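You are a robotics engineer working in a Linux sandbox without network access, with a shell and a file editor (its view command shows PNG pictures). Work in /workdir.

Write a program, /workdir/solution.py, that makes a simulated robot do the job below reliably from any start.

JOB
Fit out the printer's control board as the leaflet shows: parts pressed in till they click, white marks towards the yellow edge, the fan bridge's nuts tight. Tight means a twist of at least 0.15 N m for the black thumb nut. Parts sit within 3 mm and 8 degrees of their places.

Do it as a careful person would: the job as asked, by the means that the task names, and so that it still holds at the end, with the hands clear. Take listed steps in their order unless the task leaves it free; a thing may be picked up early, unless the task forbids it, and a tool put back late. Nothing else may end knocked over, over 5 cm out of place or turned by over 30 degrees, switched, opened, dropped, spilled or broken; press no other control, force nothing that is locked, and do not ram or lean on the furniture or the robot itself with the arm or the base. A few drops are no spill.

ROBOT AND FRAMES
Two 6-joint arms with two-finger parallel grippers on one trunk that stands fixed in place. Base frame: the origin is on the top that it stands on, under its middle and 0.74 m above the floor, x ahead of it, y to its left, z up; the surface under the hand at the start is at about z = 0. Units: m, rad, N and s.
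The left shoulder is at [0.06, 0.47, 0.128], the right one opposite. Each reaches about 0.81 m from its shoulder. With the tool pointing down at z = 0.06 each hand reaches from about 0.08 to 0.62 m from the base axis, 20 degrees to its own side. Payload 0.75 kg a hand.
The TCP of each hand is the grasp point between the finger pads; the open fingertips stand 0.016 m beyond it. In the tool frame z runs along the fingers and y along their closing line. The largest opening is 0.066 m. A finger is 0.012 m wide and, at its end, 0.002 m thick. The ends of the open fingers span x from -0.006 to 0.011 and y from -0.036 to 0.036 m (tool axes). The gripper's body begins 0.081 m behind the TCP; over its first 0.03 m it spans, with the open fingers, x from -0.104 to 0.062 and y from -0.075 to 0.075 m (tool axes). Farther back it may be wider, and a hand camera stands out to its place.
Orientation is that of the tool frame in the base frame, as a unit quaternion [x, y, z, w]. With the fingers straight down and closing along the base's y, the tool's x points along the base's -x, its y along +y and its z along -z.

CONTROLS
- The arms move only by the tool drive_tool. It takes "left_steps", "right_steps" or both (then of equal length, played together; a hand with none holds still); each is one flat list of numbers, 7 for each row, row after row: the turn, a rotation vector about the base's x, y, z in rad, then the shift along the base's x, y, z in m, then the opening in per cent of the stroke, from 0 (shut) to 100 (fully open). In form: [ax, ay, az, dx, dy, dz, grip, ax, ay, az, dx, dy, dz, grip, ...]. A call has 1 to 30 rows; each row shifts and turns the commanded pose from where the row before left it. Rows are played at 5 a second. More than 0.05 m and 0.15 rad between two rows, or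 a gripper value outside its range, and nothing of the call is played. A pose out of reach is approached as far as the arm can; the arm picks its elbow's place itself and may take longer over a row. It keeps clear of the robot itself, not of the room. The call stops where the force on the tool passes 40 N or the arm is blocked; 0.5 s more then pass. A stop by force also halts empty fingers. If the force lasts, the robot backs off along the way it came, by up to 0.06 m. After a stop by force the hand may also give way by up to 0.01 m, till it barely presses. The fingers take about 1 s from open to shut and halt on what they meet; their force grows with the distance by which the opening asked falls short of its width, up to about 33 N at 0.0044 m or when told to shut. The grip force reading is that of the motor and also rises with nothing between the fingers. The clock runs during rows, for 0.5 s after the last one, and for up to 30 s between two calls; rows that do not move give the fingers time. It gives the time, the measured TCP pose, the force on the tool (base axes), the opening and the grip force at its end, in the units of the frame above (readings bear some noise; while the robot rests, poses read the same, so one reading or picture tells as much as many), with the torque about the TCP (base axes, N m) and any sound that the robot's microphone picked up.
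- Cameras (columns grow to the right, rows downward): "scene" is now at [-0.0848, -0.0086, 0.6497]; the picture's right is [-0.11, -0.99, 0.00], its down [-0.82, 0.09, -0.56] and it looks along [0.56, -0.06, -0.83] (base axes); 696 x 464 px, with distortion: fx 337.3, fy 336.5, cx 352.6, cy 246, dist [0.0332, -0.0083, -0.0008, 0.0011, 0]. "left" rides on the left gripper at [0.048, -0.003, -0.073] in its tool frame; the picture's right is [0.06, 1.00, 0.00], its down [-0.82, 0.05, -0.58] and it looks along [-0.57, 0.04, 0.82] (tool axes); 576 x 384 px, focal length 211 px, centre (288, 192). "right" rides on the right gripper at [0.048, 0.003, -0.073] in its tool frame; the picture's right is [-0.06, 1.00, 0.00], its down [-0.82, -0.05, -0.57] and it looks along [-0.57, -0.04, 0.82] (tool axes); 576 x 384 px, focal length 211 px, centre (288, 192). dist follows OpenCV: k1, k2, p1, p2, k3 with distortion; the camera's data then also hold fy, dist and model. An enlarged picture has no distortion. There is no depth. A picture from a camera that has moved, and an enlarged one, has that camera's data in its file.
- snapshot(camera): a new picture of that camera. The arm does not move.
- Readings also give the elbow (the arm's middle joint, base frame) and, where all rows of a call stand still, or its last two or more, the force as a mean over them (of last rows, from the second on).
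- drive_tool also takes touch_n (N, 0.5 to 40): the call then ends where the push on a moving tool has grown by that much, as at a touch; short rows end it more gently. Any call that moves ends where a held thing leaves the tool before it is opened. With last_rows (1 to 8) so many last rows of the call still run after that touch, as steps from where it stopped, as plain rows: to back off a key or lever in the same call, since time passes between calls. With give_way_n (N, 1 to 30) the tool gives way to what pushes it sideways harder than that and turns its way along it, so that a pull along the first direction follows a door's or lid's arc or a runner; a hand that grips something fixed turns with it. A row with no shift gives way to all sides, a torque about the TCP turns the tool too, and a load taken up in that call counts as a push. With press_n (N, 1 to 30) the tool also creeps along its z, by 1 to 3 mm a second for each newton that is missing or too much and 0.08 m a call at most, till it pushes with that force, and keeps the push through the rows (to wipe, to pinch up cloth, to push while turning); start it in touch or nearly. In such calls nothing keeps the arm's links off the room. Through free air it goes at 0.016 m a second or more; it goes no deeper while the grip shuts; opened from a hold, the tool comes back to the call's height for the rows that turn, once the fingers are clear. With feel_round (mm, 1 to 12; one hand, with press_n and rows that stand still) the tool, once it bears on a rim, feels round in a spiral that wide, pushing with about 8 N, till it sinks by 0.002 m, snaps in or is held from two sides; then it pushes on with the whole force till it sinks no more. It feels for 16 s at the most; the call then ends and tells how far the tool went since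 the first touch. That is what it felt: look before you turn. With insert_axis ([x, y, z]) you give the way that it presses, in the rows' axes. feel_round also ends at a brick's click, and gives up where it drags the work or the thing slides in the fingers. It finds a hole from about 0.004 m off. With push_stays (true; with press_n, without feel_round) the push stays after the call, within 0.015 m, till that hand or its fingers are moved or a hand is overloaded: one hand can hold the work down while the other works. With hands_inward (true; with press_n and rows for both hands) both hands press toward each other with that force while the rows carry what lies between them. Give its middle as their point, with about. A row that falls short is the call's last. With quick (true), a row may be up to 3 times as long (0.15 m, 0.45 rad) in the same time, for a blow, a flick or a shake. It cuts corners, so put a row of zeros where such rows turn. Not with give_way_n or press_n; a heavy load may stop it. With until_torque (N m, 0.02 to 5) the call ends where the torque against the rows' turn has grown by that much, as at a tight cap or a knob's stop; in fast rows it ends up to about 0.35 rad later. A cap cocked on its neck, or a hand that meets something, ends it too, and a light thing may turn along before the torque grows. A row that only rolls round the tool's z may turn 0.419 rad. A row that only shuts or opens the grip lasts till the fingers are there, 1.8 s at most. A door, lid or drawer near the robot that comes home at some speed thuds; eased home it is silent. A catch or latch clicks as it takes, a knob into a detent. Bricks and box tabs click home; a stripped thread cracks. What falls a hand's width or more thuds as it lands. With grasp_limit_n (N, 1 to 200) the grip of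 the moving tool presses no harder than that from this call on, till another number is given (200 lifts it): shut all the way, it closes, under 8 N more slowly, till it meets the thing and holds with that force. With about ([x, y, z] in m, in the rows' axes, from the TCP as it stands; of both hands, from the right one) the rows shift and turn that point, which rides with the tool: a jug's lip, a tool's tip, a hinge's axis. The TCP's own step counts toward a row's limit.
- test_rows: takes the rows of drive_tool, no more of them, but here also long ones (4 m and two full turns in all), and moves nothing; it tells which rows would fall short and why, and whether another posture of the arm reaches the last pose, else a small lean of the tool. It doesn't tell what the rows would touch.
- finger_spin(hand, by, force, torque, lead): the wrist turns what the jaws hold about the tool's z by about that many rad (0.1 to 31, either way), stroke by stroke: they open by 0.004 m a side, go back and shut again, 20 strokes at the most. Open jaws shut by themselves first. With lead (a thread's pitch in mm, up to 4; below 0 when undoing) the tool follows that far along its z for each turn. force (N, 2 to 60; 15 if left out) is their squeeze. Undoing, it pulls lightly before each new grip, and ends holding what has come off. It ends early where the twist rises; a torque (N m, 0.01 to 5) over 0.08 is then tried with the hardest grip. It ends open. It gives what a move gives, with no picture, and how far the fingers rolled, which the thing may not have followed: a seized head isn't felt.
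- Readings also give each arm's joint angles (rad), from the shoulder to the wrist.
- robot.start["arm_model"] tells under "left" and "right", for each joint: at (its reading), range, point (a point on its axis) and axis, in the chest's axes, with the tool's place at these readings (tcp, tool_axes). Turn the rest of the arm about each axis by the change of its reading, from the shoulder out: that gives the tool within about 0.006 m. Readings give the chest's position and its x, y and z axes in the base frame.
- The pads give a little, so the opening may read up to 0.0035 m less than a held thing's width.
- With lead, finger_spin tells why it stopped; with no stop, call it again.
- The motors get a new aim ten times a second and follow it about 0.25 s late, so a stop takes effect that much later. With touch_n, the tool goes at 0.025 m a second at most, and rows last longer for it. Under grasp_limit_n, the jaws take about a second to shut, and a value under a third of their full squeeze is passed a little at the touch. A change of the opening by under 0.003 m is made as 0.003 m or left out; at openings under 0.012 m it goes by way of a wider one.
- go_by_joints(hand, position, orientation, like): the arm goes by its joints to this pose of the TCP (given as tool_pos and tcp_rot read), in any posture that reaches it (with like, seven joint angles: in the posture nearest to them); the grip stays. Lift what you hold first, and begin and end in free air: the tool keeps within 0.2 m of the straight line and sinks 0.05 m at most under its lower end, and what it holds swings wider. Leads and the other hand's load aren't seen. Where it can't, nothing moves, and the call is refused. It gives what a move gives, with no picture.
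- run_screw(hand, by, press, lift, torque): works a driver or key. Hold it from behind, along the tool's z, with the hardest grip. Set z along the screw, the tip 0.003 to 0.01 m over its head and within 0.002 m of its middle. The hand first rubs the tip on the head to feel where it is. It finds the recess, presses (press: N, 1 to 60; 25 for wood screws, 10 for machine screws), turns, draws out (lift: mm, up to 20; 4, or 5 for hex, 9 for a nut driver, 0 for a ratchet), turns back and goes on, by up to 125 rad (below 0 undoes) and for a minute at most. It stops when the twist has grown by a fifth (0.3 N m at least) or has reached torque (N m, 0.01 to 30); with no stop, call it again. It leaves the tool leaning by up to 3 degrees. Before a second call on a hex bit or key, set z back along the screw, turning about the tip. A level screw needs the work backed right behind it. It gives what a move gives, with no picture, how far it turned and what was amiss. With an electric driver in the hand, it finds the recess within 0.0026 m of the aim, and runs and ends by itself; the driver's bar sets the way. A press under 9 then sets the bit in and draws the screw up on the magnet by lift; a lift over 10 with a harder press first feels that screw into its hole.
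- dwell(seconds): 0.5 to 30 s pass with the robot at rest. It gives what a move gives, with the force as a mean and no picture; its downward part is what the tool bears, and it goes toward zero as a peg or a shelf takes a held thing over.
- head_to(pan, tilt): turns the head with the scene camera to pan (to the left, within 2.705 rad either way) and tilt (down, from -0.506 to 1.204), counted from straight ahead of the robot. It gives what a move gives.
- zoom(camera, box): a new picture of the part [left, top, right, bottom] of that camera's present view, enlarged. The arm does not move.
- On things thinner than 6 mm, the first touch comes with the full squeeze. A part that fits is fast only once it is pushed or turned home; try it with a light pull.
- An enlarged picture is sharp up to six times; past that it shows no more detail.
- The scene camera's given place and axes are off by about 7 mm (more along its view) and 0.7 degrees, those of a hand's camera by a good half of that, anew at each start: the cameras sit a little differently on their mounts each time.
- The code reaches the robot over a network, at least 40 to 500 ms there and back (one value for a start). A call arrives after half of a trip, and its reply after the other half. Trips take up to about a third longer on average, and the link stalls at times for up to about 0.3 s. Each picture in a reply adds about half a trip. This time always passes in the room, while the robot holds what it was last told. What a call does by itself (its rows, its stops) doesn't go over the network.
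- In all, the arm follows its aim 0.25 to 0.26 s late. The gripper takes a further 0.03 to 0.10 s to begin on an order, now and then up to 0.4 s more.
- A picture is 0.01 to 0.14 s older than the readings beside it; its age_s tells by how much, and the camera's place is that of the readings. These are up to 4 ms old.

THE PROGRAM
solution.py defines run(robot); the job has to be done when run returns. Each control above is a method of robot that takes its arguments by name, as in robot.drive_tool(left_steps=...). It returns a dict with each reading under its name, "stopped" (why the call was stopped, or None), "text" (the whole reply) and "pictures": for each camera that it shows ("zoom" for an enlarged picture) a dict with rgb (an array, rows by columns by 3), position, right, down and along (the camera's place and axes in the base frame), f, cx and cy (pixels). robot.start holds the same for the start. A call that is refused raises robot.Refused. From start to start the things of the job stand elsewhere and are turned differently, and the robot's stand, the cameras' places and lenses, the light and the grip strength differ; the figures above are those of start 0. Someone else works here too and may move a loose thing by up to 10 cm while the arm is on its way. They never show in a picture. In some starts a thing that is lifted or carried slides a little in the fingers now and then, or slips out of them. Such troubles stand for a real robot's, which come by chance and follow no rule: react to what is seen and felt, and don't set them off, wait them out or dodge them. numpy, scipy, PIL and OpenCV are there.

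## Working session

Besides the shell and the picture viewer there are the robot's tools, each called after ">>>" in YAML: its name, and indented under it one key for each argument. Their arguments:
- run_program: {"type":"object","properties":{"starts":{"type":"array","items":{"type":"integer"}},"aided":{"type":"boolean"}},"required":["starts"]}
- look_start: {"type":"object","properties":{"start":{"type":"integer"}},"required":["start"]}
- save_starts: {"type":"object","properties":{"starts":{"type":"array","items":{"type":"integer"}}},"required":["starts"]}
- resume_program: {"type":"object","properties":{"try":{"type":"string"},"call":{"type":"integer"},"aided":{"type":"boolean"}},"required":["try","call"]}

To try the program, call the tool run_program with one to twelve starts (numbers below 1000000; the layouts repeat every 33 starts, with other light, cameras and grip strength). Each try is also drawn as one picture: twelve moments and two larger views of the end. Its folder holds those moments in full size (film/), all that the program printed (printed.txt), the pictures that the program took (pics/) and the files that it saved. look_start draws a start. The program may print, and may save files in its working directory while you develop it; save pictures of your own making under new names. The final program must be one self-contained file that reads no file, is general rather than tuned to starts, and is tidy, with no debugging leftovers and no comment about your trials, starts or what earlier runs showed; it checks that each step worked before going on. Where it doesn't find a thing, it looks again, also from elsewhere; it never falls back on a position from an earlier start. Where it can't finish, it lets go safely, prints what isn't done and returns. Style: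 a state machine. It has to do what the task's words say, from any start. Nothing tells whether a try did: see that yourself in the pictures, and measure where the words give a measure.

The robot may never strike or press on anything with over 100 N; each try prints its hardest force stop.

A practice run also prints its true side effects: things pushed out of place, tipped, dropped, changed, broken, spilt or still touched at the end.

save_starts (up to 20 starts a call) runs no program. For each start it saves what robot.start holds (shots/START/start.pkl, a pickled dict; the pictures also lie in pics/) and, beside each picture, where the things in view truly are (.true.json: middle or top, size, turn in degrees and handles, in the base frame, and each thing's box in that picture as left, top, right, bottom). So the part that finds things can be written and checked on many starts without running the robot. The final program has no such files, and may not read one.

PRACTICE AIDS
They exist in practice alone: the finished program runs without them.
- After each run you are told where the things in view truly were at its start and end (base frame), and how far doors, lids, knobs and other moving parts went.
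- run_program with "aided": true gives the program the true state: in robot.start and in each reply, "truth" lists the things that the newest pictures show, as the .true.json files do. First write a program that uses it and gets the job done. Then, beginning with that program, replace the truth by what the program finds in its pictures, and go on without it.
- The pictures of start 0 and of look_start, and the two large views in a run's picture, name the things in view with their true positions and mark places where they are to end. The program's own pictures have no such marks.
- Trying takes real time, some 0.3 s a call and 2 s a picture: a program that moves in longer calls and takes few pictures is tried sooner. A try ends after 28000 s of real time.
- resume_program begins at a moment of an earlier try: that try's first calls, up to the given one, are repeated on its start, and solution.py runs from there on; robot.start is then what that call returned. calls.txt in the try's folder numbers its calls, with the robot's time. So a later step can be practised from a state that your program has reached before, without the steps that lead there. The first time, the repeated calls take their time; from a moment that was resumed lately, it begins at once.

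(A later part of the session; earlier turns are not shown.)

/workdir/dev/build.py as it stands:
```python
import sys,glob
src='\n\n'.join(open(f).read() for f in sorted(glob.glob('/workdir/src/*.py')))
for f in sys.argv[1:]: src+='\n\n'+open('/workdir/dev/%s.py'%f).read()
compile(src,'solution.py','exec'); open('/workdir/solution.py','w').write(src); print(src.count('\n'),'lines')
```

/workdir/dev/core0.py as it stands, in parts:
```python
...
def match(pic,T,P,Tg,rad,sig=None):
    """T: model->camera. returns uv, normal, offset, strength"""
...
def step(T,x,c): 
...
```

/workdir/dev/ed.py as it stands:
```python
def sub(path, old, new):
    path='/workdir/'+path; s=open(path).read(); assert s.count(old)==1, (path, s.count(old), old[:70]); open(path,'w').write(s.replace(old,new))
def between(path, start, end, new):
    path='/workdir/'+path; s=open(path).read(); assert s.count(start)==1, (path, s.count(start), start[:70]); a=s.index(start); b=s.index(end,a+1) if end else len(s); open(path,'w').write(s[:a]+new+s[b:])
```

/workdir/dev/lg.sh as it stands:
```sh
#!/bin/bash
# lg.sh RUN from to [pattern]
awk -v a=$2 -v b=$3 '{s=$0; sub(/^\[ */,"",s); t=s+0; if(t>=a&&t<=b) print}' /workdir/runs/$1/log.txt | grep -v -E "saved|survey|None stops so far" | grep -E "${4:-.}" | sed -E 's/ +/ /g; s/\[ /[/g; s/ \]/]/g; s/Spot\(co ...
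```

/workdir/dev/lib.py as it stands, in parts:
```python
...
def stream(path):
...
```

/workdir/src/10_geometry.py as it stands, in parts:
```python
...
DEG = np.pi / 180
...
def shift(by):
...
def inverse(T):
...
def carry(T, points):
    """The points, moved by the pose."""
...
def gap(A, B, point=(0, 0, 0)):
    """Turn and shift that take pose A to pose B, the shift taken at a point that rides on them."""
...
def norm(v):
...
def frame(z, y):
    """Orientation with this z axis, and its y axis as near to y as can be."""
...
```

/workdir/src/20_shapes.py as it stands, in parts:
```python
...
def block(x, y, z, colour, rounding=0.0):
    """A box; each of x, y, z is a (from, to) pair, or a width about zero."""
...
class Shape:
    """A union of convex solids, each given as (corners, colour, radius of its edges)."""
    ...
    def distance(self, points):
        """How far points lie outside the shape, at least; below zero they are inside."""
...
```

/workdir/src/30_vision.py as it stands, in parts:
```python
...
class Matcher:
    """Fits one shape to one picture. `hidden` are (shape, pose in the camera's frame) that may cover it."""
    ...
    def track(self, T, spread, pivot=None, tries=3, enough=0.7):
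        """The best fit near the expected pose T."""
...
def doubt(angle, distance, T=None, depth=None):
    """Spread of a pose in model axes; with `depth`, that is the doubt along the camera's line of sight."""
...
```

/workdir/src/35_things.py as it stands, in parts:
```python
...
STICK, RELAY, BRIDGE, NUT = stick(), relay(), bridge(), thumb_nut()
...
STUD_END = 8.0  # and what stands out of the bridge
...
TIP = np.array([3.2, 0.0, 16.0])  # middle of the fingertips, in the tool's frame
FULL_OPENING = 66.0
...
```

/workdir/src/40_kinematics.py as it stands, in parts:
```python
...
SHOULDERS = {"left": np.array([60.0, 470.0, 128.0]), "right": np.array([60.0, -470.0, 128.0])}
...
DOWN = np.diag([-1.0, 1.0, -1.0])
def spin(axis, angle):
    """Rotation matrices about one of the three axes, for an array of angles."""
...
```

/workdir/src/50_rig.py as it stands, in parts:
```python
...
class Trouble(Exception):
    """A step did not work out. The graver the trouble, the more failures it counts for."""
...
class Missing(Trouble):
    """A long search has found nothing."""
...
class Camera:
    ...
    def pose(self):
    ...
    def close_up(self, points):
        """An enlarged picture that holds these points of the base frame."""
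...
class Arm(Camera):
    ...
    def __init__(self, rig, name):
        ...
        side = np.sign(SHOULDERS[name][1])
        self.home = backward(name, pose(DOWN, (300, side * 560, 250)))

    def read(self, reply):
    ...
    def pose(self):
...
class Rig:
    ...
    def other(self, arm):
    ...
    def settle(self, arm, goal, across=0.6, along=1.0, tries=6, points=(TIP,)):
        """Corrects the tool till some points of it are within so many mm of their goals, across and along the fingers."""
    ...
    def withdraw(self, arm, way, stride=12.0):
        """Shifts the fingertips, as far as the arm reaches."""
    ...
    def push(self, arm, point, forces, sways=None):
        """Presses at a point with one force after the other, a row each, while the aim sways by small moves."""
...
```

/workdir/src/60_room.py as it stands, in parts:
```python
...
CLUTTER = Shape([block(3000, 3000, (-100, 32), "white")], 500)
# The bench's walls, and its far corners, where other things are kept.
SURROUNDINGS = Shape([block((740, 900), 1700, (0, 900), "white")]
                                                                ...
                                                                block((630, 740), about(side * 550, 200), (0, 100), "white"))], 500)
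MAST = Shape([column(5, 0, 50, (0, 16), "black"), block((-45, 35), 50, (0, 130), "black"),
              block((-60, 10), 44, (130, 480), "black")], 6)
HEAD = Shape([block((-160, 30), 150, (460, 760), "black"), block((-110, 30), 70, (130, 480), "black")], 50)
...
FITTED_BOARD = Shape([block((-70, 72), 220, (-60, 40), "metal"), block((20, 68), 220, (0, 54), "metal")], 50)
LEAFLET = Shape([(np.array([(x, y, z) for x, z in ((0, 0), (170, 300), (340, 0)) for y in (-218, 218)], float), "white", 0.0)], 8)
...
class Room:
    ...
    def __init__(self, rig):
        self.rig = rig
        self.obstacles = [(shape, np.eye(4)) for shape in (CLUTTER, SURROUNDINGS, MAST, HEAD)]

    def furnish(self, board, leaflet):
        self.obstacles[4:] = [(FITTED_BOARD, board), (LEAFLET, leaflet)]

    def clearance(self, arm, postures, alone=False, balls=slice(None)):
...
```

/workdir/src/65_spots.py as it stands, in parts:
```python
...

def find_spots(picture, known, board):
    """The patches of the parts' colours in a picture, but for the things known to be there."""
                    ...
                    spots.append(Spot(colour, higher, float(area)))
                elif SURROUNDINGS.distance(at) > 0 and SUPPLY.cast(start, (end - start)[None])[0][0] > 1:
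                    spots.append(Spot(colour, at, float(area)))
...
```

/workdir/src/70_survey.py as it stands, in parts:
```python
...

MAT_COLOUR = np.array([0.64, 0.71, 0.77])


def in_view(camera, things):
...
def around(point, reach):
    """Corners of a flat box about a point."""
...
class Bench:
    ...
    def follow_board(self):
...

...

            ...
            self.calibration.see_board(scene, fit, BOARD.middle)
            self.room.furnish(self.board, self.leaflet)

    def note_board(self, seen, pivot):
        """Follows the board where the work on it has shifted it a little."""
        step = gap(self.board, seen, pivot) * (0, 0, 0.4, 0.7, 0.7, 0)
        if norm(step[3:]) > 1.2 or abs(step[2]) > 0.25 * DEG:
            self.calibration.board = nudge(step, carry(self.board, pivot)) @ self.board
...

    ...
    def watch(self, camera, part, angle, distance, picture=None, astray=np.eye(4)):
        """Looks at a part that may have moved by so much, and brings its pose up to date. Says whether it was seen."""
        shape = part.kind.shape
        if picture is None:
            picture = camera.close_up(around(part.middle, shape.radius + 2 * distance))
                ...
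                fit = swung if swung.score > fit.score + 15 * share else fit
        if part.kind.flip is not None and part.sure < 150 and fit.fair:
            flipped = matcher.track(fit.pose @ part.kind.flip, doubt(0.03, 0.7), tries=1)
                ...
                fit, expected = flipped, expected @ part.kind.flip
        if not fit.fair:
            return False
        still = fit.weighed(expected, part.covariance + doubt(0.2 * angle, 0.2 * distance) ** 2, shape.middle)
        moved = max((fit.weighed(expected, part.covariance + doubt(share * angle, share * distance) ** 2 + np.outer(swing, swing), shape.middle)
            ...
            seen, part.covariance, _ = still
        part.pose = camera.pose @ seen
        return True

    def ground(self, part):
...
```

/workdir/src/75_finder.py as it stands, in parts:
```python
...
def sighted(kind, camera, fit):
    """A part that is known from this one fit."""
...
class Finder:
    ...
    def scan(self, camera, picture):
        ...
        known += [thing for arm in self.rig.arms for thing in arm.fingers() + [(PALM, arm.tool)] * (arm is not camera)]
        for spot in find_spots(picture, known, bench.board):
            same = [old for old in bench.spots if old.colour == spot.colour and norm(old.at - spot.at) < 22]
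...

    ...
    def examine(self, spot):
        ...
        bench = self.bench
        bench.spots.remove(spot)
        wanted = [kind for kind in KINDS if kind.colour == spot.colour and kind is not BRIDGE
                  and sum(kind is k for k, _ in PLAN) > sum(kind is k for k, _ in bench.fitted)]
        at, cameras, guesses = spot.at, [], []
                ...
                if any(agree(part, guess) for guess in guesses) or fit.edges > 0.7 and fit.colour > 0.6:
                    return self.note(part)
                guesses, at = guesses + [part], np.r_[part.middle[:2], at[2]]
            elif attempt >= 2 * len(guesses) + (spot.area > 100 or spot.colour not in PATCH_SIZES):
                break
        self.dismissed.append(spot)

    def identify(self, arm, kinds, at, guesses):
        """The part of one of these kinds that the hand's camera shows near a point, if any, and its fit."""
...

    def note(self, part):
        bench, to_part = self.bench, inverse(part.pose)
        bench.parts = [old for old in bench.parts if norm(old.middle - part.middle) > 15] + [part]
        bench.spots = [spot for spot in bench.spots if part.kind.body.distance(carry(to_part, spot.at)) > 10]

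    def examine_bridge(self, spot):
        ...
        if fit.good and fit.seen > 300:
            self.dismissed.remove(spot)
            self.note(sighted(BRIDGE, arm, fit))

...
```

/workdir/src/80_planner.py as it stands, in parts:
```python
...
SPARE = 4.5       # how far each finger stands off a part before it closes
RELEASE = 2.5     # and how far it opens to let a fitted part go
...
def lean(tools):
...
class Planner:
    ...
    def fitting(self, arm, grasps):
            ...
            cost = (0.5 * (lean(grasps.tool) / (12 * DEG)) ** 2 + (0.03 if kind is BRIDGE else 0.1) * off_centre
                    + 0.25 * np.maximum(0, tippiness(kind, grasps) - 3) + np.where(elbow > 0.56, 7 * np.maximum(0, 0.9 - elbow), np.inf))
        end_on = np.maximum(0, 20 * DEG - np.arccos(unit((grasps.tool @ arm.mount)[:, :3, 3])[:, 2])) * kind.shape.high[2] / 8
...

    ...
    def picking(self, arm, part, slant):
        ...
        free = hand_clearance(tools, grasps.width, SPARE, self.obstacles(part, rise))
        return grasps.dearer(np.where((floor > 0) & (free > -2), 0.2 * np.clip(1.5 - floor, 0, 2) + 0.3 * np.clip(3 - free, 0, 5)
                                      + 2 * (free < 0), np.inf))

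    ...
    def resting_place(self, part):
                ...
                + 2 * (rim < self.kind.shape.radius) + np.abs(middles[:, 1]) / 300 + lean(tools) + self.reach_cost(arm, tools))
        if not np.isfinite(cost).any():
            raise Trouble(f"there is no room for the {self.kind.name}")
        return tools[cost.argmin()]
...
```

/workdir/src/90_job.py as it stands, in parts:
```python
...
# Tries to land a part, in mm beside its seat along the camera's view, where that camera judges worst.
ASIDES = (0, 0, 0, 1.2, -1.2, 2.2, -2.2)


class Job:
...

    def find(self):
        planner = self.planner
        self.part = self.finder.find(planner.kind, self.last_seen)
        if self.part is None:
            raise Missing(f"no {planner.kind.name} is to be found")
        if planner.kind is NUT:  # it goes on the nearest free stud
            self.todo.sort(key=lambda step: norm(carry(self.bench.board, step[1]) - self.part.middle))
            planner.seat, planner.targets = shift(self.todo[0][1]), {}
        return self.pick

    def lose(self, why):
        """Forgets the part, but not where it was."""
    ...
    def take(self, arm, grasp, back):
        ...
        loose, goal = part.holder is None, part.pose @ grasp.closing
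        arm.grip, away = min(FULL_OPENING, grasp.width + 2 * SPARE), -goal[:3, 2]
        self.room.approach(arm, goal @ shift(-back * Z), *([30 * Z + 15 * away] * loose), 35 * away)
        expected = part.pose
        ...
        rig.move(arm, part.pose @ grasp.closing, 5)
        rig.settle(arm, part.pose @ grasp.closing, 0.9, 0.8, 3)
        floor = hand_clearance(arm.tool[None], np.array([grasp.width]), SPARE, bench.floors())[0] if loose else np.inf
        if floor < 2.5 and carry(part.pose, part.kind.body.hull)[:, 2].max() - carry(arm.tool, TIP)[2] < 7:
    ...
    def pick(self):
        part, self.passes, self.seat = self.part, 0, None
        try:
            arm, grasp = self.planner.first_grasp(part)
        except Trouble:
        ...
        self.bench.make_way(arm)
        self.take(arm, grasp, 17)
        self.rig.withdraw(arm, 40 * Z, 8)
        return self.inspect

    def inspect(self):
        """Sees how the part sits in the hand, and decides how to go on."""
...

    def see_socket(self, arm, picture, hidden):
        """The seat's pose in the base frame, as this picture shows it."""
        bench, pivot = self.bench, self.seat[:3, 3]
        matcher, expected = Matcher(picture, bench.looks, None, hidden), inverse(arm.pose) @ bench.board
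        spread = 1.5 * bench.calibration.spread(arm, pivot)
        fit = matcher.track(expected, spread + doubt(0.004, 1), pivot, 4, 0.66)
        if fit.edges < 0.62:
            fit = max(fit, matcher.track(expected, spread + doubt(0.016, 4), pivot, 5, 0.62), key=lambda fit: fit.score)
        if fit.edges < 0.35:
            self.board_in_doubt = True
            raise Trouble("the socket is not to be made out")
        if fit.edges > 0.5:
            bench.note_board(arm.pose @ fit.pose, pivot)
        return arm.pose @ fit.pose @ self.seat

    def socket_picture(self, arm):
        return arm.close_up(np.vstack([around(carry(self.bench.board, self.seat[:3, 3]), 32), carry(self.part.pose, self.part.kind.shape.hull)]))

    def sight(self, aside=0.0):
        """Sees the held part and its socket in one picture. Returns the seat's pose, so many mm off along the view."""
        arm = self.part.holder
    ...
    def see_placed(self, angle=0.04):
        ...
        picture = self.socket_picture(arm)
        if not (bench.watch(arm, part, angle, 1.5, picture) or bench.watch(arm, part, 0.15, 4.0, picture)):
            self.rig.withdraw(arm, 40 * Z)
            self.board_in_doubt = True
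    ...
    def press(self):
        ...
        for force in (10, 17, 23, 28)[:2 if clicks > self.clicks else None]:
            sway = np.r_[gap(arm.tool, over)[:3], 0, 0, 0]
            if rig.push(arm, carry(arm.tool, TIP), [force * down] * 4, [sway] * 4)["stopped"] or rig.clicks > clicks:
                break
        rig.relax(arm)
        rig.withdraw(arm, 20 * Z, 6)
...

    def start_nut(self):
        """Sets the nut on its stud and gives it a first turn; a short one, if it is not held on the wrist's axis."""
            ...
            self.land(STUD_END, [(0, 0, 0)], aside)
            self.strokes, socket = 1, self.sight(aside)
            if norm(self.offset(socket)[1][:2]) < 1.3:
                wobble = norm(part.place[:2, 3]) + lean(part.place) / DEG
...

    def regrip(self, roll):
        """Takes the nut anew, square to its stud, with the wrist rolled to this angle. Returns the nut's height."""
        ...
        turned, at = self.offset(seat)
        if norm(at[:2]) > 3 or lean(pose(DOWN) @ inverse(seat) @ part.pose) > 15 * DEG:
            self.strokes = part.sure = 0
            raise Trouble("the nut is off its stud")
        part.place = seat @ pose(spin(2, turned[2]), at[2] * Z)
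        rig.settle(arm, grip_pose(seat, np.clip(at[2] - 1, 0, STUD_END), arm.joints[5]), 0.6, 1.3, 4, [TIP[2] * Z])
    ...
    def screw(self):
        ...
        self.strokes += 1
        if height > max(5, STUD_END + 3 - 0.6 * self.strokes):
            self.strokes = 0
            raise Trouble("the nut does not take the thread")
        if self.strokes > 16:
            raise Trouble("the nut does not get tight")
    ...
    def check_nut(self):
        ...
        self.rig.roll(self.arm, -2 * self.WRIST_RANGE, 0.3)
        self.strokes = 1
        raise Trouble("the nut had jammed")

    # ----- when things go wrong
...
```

```bash
cd /workdir; W=200 dev/lg.sh 037_start45 560 640 | grep -v "grip\|settled" | cut -c1-190 | head -40; echo; W=165 dev/lg.sh 037_start47 1755 1773
```

```text
[564 #357] STATE inspect wireless module cpu 21
[564 #358] watch left wireless module OK e 0.77 c 0.89 seen 165 sure 159 turned 0.7 side 0.2 depth -0.1 (raw -0.5 0.0deg) sd 1.0
[564 #358] next grasp (3.7) None | held z [0. -0.51 -0.86] y [1. -0.01 0.] tip [-0.09 -0.48 2.44] w 20.6 c 0.00
[564 #358] STATE insert wireless module cpu 21
[574 #362] watch left wireless module OK e 0.70 c 0.95 seen 159 sure 159 turned 0.3 side 0.1 depth 0.0 (raw -0.0 0.4deg) sd 1.0
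[574 #362] sight e 0.80 seen 497 board off [0.12 0.46 -0.16] [-0.39 0.25 -0.91] => turn [0.05 -0.34 -0.18] end [-1.53 -0.86 3.57]
[582 #369] push 4 F [2.8 -5.55 9.6] turn [0.37 -0.46 0.02] end [0.37 1.82 -0.] open 19.4
[582 #369] landed
[582 #370] watch left wireless module OK e 0.66 c 0.92 seen 167 sure 159 turned 0.4 side 0.1 depth 0.0 (raw -0.0 0.5deg) sd 1.0
[582 #370] sight e 0.80 seen 468 board off [-0.01 0.38 -0.17] [-0.35 0.02 -0.61] => turn [0.26 -0.24 -0.22] end [0.24 2.01 -0.28]
[586 #373] lifted True [-0.61 2.69 7.89]
[586 #374] watch left wireless module OK e 0.71 c 0.94 seen 166 sure 159 turned 0.1 side 0.0 depth -0.0 (raw -0.1 0.1deg) sd 1.0
[586 #374] sight e 0.81 seen 522 board off [0.03 0.52 -0.22] [-0.23 0.17 -0.63] => turn [0.74 0.09 -0.38] end [-0.76 2.57 7.89]
[595 #383] push 4 F [3.94 -10.01 9.47] turn [0.11 -0.35 -0.54] end [-0.3 -0.58 -1.18] open 19.4
[595 #383] landed
[595 #384] watch left wireless module OK e 0.60 c 0.92 seen 168 sure 159 turned 0.5 side 0.1 depth 0.0 (raw -0.1 1.0deg) sd 1.0
[595 #384] sight e 0.77 seen 492 board off [0.04 0.42 -0.27] [-0.36 -0.03 -0.87] => turn [-0.43 -0.27 -0.55] end [-0.14 -0.54 -0.84]
[597 #385] push 9 F [4.65 -12.95 11.64] turn [0.74 -2.03 -0.59] end [0.19 0.78 -0.69] open 19.4
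[598 #386] push 14 F [3.72 -10.88 16.] turn [1.88 -1.39 -0.87] end [-0.63 4.88 -1.31] open 19.4
[601 #389] lifted True [-1.1 8.57 7.84]
[601 #390] watch left wireless module OK e 0.67 c 0.91 seen 176 sure 159 turned 17.0 side 4.1 depth 1.1 (raw -0.1 0.1deg) sd 1.0
[601 #390] sight e 0.81 seen 409 board off [-0.05 0.34 -0.1] [-0.19 0.37 -0.59] => turn [-14.2 0.44 -0.94] end [-1.57 3.16 10.62]
[601 #390] TROUBLE a pose is out of reach
[601 #390] STATE recover wireless module cpu 23
[605 #393] STATE inspect wireless module cpu 23
[605 #394] watch left wireless module OK e 0.73 c 0.93 seen 173 sure 159 turned 0.5 side 0.0 depth 0.0 (raw +0.1 0.0deg) sd 2.0
[605 #394] next grasp (8.3) z [-0.71 0. 0.71] y [0. 1. 0.] tip [-2.46 0. 4.71] w 25.8 c 7.06 | held z [0.03 -0.22 -0.97] y [1. -0.01 0.04] tip [0.09 1.81 -0.92] w 20.6 c 0.00
[605 #394] STATE hand_over wireless module cpu 23
[605 #394] meeting [181.57 13.75 187.21] [-1.01 0.28 2.25 -2.32 1.3 -2.43]
[622 #399] watch left wireless module OK e 0.67 c 0.75 seen 174 sure 159 turned 0.2 side 0.1 depth -0.0 (raw -0.0 0.1deg) sd 1.8
[622 #399] hands e 0.42 seen 178 [0.29 0.14 0.42] [1.81 1.02 -1.01] sd [0.49 0.59 0.82]
[622 #400] watch right wireless module OK e 0.77 c 0.78 seen 476 sure 159 turned 0.5 side 1.0 depth -0.2 (raw -0.8 0.1deg) sd 0.6
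[632 #407] STATE inspect wireless module cpu 23
[632 #408] watch right wireless module OK e 0.80 c 0.82 seen 489 sure 159 turned 0.2 side 0.1 depth -0.0 (raw -0.6 0.0deg) sd 0.8
[632 #408] next grasp (6.2) z [0. -0.5 -0.87] y [1. 0. 0.] tip [0. -0.27 1.79] w 20.6 c 5.06 | held z [-0.71 -0. 0.7] y [-0. 1. 0.] tip [-3.29 -0.05 4.28] w 26.0 c 0.00
[632 #408] STATE hand_over wireless module cpu 23
[640 #410] meeting [223.01 117.59 192.7] [1.17 0.51 1.12 0.5 0.96 2.66]

[1762 #883] watch right red fuse OK e 0.93 c 0.68 seen 102 sure 0 turned 0.4 side 2.0 depth -0.2 (raw -0.3 0.3deg) sd 0.9
[1762 #883] afloat 0.7 -> 0.4
[1765 #885] settled True [-0.07 -0.23 -0.19 0.37 0.32 -0.04]
[1768 #887] settled False [-0.26 0.73 0.07 3.28 3.66 -6.5]
[1770 #888] grip right 0.0 -> 0.0
[1771 #889] grip right 31.0 -> 30.8
[1773 #890] TROUBLE the red fuse was missed
[1773 #890] STATE recover red fuse cpu 89
```

```bash
cd /workdir; cat > /tmp/p.py <<'E'
exec(open('/workdir/dev/lib.py').read())
import re
out=[]
for run in sorted(glob.glob('runs/037_start4*')):
    calls={c['n']:c for c in stream(run+'/calls.pkl')}; ns=sorted(calls); st=None
    for l in open(run+'/log.txt'):
        n=int(re.match(r'\[ *\d+ #(\d+)\]',l)[1]) if l[0]=='[' else 0
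        if 'STATE' in l: st=l.split('STATE')[1].split()[0]; k=0
        if st in('pick','hand_over') and 'settled' in l:
            k+=1
            if k==1: n1=[m for m in ns if m>n][0]
            if k==2:
                c=calls[n1]; h=[q[:-6] for q in c['args'] if q.endswith('_steps')][0]; A=c['arms'][h]; B=calls[max(m for m in ns if m<=n)]['arms'][h]
                res=float(l.split('[')[-1].split(']')[0].split()[-1]); away=-A['tool'][:3,2]
                out.append(((carry(A['tool'],TIP)-carry(B['tool'],TIP))@away-res,A['force']@away,res,st=='pick',int(run[-2:]),n1))
R=np.array(out); print(len(R),np.percentile(R[:,:2],(1,10,50,90,97),axis=0)); print(R[(R[:,0]>2)|(R[:,1]>11)].round(1))
E
python3 /tmp/p.py; grep -h "sight e" runs/037_*/log.txt | awk '{for(i=1;i<=NF;i++) if($i=="sight") print $(i+2),$(i+4)}' > /tmp/e.txt; python3 -c "
import numpy as np; a=np.loadtxt('/tmp/e.txt'); print(len(a),np.percentile(a,(0,1,3,10,50),axis=0)); print(np.mean((a[:,0]<0.5)|(a[:,0]*a[:,1]<170)))"; grep -h "placed e" runs/037_*/log.txt | awk '{for(i=1;i<=NF;i++) if($i=="placed") print $(i+2)}' | sort -n | head -20 | tr '\n' ' '
```

```text
343 [[-1.72  0.3 ]
 [-0.44  0.95]
 [ 0.4   1.87]
 [ 1.7   2.92]
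 [ 2.56  4.43]]
[[   2.1    1.3    0.1    1.    41.   990. ]
 [   2.3    1.6   -0.2    1.    41.  1009. ]
 [   2.9    0.5   -0.3    0.    42.   610. ]
 [   2.6    2.    -0.4    1.    43.   281. ]
 [   2.3    2.3   -0.1    1.    43.   377. ]
 [   2.3    1.7    0.5    1.    43.   731. ]
 [   3.4    1.2    0.2    1.    43.  1056. ]
 [   2.2    7.9   -1.4    1.    44.   687. ]
 [   3.4    1.5    0.4    1.    44.  1391. ]
 [   2.     2.3    0.4    1.    45.  1171. ]
 [   2.4    1.1   -0.     1.    46.   223. ]
 [   2.4    2.     0.1    1.    46.   593. ]
 [   5.    16.3   -5.     1.    46.   694. ]
 [   5.2   27.6   -5.1    1.    46.   724. ]
 [   4.    17.5   -3.6    1.    46.   748. ]
 [   2.1    2.    -0.8    1.    46.  1095. ]
 [   2.2    3.1   -0.2    0.    47.   372. ]
 [   2.2    1.5    0.6    1.    47.   485. ]
 [   2.     1.3   -0.2    1.    47.   543. ]
 [   7.4   10.3   -6.5    1.    47.   886. ]
 [   4.2    2.1   -0.2    1.    47.   905. ]
 [   5.6    1.2    0.4    0.    47.   920. ]
 [   3.2    1.8   -0.2    0.    47.  1053. ]
 [   2.6    1.1    1.7    0.    48.   272. ]
 [   2.4    1.9    0.4    1.    48.  1082. ]]
409 [[  0.48 168.  ]
 [  0.56 189.92]
 [  0.59 245.72]
 [  0.64 290.  ]
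 [  0.81 411.  ]]
0.019559902200488997
0.47 0.49 0.52 0.53 0.54 0.54 0.55 0.55 0.55 0.55 0.56 0.57 0.57 0.57 0.58 0.58 0.58 0.58 0.58 0.59 
```

```bash
cd /workdir; cat > /tmp/e.py <<'E'
exec(open('/workdir/dev/ed.py').read())
R='src/60_room.py'
between(R,"# The bench's walls","MAST = Shape",'''# The bench's walls and its ends, where other things are kept, in the mat's frame.
SURROUNDINGS = Shape([block((395, 600), 2000, (-63, 900), "white"), block(2000, (835, 1000), (-63, 900), "white")]
                     + [block(x, sorted((side * y, side * 900)), (-63, height - 63), "white") for side in (-1, 1)
                        for x, y, height in (((160, 400), 575, 175), ((255, 400), 450, 125), ((-150, 160), 535, 55))], 500)
''')
sub(R,'''for shape in (CLUTTER, SURROUNDINGS, MAST, HEAD)]

    def furnish(self, board, leaflet):
        self.obstacles[4:] = [(FITTED_BOARD, board), (LEAFLET, leaflet)]
''','''for shape in (CLUTTER, MAST, HEAD)]

    def furnish(self, board, mat, leaflet):
        self.obstacles[3:] = [(FITTED_BOARD, board), (SURROUNDINGS, mat), (LEAFLET, leaflet)]
''')
S='src/70_survey.py'
t=open(S).read().replace("self.room.furnish(self.board, self.leaflet)","self.room.furnish(self.board, self.mat, self.leaflet)"); open(S,'w').write(t)
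sub('src/50_rig.py',"side * 560, 250","side * 520, 250")
P='src/65_spots.py'
sub(P,"def find_spots(picture, known, board):","def find_spots(picture, known, board, mat):")
sub(P,"elif SURROUNDINGS.distance(at) > 0 and","elif SURROUNDINGS.distance(carry(inverse(mat), at)) > 0 and")
F='src/75_finder.py'
sub(F,"find_spots(picture, known, bench.board)","find_spots(picture, known, bench.board, bench.mat)")
sub(F,'''        bench.spots.remove(spot)
        wanted =''','''        bench.spots.remove(spot)
        self.dismissed.append(spot)
        wanted =''')
sub(F,'''                    return self.note(part)
''','''                    return self.note(part, spot)
''')
sub(F,'''                break
        self.dismissed.append(spot)
''','''                break
''')
sub(F,'''    def note(self, part):
        bench, to_part = self.bench, inverse(part.pose)
''','''    def note(self, part, patch):
        bench, to_part = self.bench, inverse(part.pose)
        self.dismissed.remove(patch)
''')
sub(F,'''            self.dismissed.remove(spot)
            self.note(sighted(BRIDGE, arm, fit))''','''            self.note(sighted(BRIDGE, arm, fit), spot)''')
# board following
sub(S,'''        step = gap(self.board, seen, pivot) * (0, 0, 0.4, 0.7, 0.7, 0)
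''','''        step = gap(self.board, seen, pivot) * (0, 0, 1, 1, 1, 0)
        step -= np.clip(step, -BOARD_JITTER, BOARD_JITTER) * 0.5
''')
sub(S,'''MAT_COLOUR = np.array([0.64, 0.71, 0.77])
''','''MAT_COLOUR = np.array([0.64, 0.71, 0.77])
BOARD_JITTER = np.array([0, 0, 1.2 * DEG, 1.5, 1.5, 0])  # by so much the board may seem to move from one look to the next
''')
# watch
sub(S,"and brings its pose up to date. Says whether it was seen.","and brings its pose up to date.\n\n        Returns the share of its edges that were seen; nought, if it was not made out.")
sub(S,'''        if part.kind.flip is not None and part.sure < 150 and fit.fair:''','''        for ribs in (-12 * DEG, 12 * DEG) if part.kind is NUT and fit.edges < 0.58 else ():
            turned = matcher.track(fit.pose @ pose(spin(2, ribs)), doubt(0.04, 1.0), tries=1)
            if turned.score > fit.score + 15:
                fit, expected = turned, expected @ pose(spin(2, gap(np.eye(4), inverse(expected) @ turned.pose)[2]))
        if part.kind.flip is not None and part.sure < 150 and fit.fair:''')
sub(S,'''        if not fit.fair:
            return False
''','''        if not fit.fair:
            return 0.0
''')
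sub(S,'''        part.pose = camera.pose @ seen
        return True
''','''        part.pose = camera.pose @ seen
        return fit.edges
''')
L='src/80_planner.py'
sub(L,"7 * np.maximum(0, 0.9 - elbow)","5.5 * np.maximum(0, 1 - elbow)")
sub(L,"0.3 * np.clip(3 - free, 0, 5)","0.3 * np.clip(4 - free, 0, 6)")
sub(L,'''        if not np.isfinite(cost).any():
            raise Trouble(f"there is no room''','''        if len(self.goals(arm, False)) == 0:  # only the other arm can fit it
            cost += np.maximum(0, np.linalg.norm(middles[:, :2] - SHOULDERS[bench.rig.other(arm).name][:2], axis=1) - 520) / 20
        if not np.isfinite(cost).any():
            raise Trouble(f"there is no room''')
J='src/90_job.py'
sub(J,'''        arm.grip, away = min(FULL_OPENING, grasp.width + 2 * SPARE), -goal[:3, 2]
''','''        tight = loose and not grasp.slant and hand_clearance(goal[None], grasp.width[None], SPARE, self.planner.obstacles(part))[0] < 3.5
        arm.grip, away = min(FULL_OPENING, grasp.width + 2 * (RELEASE if tight else SPARE)), -goal[:3, 2]
''')
sub(J,'''        rig.settle(arm, part.pose @ grasp.closing, 0.9, 0.8, 3)
''','''        if gap(part.pose @ grasp.closing, arm.tool, TIP)[3:] @ away > 3 and arm.force @ away > 7:
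            rig.withdraw(arm, 40 * away)
            raise Trouble(f"a fingertip meets something on its way to the {part.kind.name}")
        rig.settle(arm, part.pose @ grasp.closing, 0.9, 0.8, 3)
''')
sub(J,'''        self.take(arm, grasp, 17)
        self.rig.withdraw(arm, 40 * Z, 8)
''','''        self.take(arm, grasp, 17)
        if part.kind is NUT and self.is_over_stud() and not self.comes_off():
            return self.screw
        self.rig.withdraw(arm, 40 * Z, 8)
''')
between(J,"    def see_socket(","    def socket_picture",'''    def see_socket(self, arm, picture, hidden):
        """The seat's pose in the base frame, as this picture shows it; or a wider one, if it shows too little."""
        bench, pivot = self.bench, self.seat[:3, 3]
        matcher, expected = Matcher(picture, bench.looks, None, hidden), inverse(arm.pose) @ bench.board
        spread = 1.5 * bench.calibration.spread(arm, pivot)
        fit = matcher.track(expected, spread + doubt(0.004, 1), pivot, 4, 0.66)
        if fit.edges < 0.62:
            fit = max(fit, matcher.track(expected, spread + DRAGGED, pivot, 5, 0.62), key=lambda fit: fit.score)
        if fit.edges < 0.52 or fit.edges * fit.seen < 160:
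            matcher = Matcher(arm.close_up(around(carry(bench.board, pivot), 70)), bench.looks, None, hidden)
            wide = max((matcher.track(T, spread + DRAGGED, pivot, 4, 0.62) for T in (expected, fit.pose)), key=lambda fit: fit.score)
            fit = wide if wide.edges > min(0.55, fit.edges) else fit
        if fit.edges < 0.35:
            self.board_in_doubt = True
            raise Trouble("the socket is not to be made out")
        if fit.edges > 0.5:
            bench.note_board(arm.pose @ fit.pose, pivot)
        return arm.pose @ fit.pose @ self.seat

''')
sub(J,'''ASIDES = (0, 0, 0, 1.2, -1.2, 2.2, -2.2)
''','''ASIDES = (0, 0, 0, 1.2, -1.2, 2.2, -2.2)
DRAGGED = np.diag([0.016, 0.016, 0.035, 4, 4, 3])  # how far the work may have moved the board since the last look
''')
sub(J,'''        if not (bench.watch(arm, part, angle, 1.5, picture) or bench.watch(arm, part, 0.15, 4.0, picture)):
''','''        seen = bench.watch(arm, part, angle, 1.5, picture)
        if seen < 0.55 and not max(seen, bench.watch(arm, part, 0.15, 4.0, picture)):
''')
sub(J,'''            sway = np.r_[gap(arm.tool, over)[:3], 0, 0, 0]
            if rig.push(arm, carry(arm.tool, TIP), [force * down] * 4, [sway] * 4)["stopped"] or rig.clicks > clicks:
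                break
''','''            sway = gap(arm.tool, over, TIP) * (1, 1, 1, 1, 1, 0)
            if (norm(sway[3:]) > 4 or rig.push(arm, carry(arm.tool, TIP), [force * down] * 4, [sway] * 4)["stopped"]
                    or rig.clicks > clicks):
                break
''')
# nuts
sub(J,'''    def regrip(self, roll):''','''    def is_over_stud(self):
        """Whether the nut is so near a free stud that it may be on it. That stud then becomes its seat."""
        self.todo.sort(key=lambda step: norm(carry(self.bench.board, step[1]) - self.part.middle))
        self.seat = shift(self.todo[0][1])
        at = self.offset(self.bench.board @ self.seat)[1]
        return norm(at[:2]) < 10 and abs(at[2]) < 12

    def comes_off(self):
        """Tries whether the held nut can be lifted off its stud; if not, it is on the thread."""
        self.strokes = 3
        if self.lift_off(STUD_END, self.sight()):
            self.strokes = 0
        return self.strokes == 0

    def regrip(self, roll):''')
sub(J,'''        if norm(at[:2]) > 3 or lean(pose(DOWN) @ inverse(seat) @ part.pose) > 15 * DEG:
            self.strokes = part.sure = 0
            raise Trouble("the nut is off its stud")
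''','''        if norm(at[:2]) > (9 if at[2] < 5.5 else 3.5) or lean(pose(DOWN) @ inverse(seat) @ part.pose) > 20 * DEG:
            self.strokes = part.sure = 0
            raise Trouble("the nut is off its stud")
        if norm(at[:2]) > 3 + self.failures:
            self.board_in_doubt = True
            raise Trouble("the nut and its stud are not seen in one place")
''')
sub(J,'''        if height > max(5, STUD_END + 3 - 0.6 * self.strokes):
            self.strokes = 0
            raise Trouble("the nut does not take the thread")
''','''        if height > max(5, STUD_END + 3 - 0.6 * self.strokes) and self.comes_off():
            raise Trouble("the nut does not take the thread")
''')
E
python3 /tmp/e.py && python3 dev/build.py debug && echo ok; sed -n 1,30p src/20_shapes.py | head -40
```

```text
3099 lines
ok
# ---------------------------------------------------------------------------------------------
# Solid models
# ---------------------------------------------------------------------------------------------

# Hue in degrees, its spread, and the saturation from which the colour counts.
HUES = {"red": (0, 12, 0.36), "orange": (26, 8, 0.48), "gold": (47, 9, 0.48), "green": (134, 12, 0.33),
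        "board": (146, 16, 0.33), "teal": (182, 11, 0.48), "blue": (216, 15, 0.42), "purple": (268, 20, 0.3)}
COLOURS = list(HUES) + ["black", "white", "metal"]


def block(x, y, z, colour, rounding=0.0):
    """A box; each of x, y, z is a (from, to) pair, or a width about zero."""
    spans = [(-s / 2, s / 2) if np.isscalar(s) else s for s in (x, y, z)]
    return np.array(list(itertools.product(*spans)), float), colour, rounding


def about(middle, width):
    return middle - width / 2, middle + width / 2


def column(x, y, radius, z, colour, sides=12, phase=0.0):
    angles = phase + np.arange(sides) * 2 * np.pi / sides
    return np.array([[x + radius * np.cos(a), y + radius * np.sin(a), h] for a in angles for h in z]), colour, 0.0


@dataclass
class Sight:
    """What an eye sees of a shape: points on its edges and points on its faces."""
    edge: np.ndarray
    tangent: np.ndarray
```

```bash
cd /workdir; cat > /tmp/e.py <<'E'
exec(open('/workdir/dev/ed.py').read())
J='src/90_job.py'
between(J,"    def find(self):","    def lose(",'''    def find(self):
        kind = self.planner.kind
        self.part = self.finder.find(kind, self.last_seen)
        if self.part is None:
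            raise Missing(f"no {kind.name} is to be found")
        return self.pick

''')
sub(J,'''        part, self.passes, self.seat = self.part, 0, None
        try:''','''        part, self.passes, self.seat = self.part, 0, None
        on_stud = part.kind is NUT and self.choose_stud()
        try:''')
sub(J,"if part.kind is NUT and self.is_over_stud() and not self.comes_off():","if on_stud and not self.comes_off():")
between(J,"    def is_over_stud(","    def regrip(",'''    def comes_off(self):
        """Tries whether the held nut can be lifted off its stud; if not, it is on the thread."""
        self.strokes = max(3, self.strokes)
        if self.lift_off(STUD_END, self.sight()):
            self.strokes = 0
        return self.strokes == 0

''')
sub(J,'''    def start_nut(self):''','''    def choose_stud(self):
        """The nut goes on the nearest free stud. Says whether it may be on it already."""
        board = self.bench.board
        self.todo.sort(key=lambda step: norm(carry(board, step[1]) - self.part.middle))
        self.seat = self.planner.seat = shift(self.todo[0][1])
        self.planner.targets = {}
        return norm(carry(inverse(board @ self.seat), self.part.middle) - 10 * Z) < 13

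    def start_nut(self):''')
sub(J,'''            self.strokes, socket = 1, self.sight(aside)
''','''            self.strokes = 1
            socket = self.sight(aside)
''')
E
python3 /tmp/e.py; cat dev/x7.py; python3 dev/build.py debug x7
```

```text
def run(robot):
    job=Job(robot); job.MOST_FAILURES=5; DEADLINE[0]=900
    job.todo=[PLAN[k] for k in (17,18,19)]
    job.run(job.prepare)
3105 lines
```

```bash
cd /workdir && ls src dev bak runs | tail -80 && wc -l src/*.py && cat dev/x7.py
```

```text
011_start0
012_start0
012_start10
013_start0
014_start0
015_start0
016_start0
017_start0
018_start0
019_start0
020_start0
021_start0
022_start0
023_start0
024_start3
025_start1
025_start2
025_start3
025_start4
025_start6
025_start7
025_start8
025_start9
026_start1
026_start2
026_start3
026_start4
027_start1
027_start2
027_start3
027_start4
028_start0
028_start1
028_start2
028_start3
028_start4
029_start1
030_start1
031_start0
031_start1
031_start12
031_start17
031_start24
031_start32
032_start1
033_start1
034_start1
035_start1
036_start33
036_start34
036_start35
036_start36
036_start37
036_start38
036_start39
036_start40
037_start41
037_start42
037_start43
037_start44
037_start45
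037_start46
037_start47
037_start48
test

src:
10_geometry.py
20_shapes.py
30_vision.py
35_things.py
40_kinematics.py
50_rig.py
55_calibration.py
60_room.py
65_spots.py
70_survey.py
75_finder.py
80_planner.py
90_job.py
   115 src/10_geometry.py
   145 src/20_shapes.py
   418 src/30_vision.py
   211 src/35_things.py
    80 src/40_kinematics.py
   239 src/50_rig.py
    73 src/55_calibration.py
   128 src/60_room.py
    76 src/65_spots.py
   315 src/70_survey.py
   191 src/75_finder.py
   344 src/80_planner.py
   579 src/90_job.py
  2914 total
def run(robot):
    job=Job(robot); job.MOST_FAILURES=5; DEADLINE[0]=900
    job.todo=[PLAN[k] for k in (17,18,19)]
    job.run(job.prepare)
```

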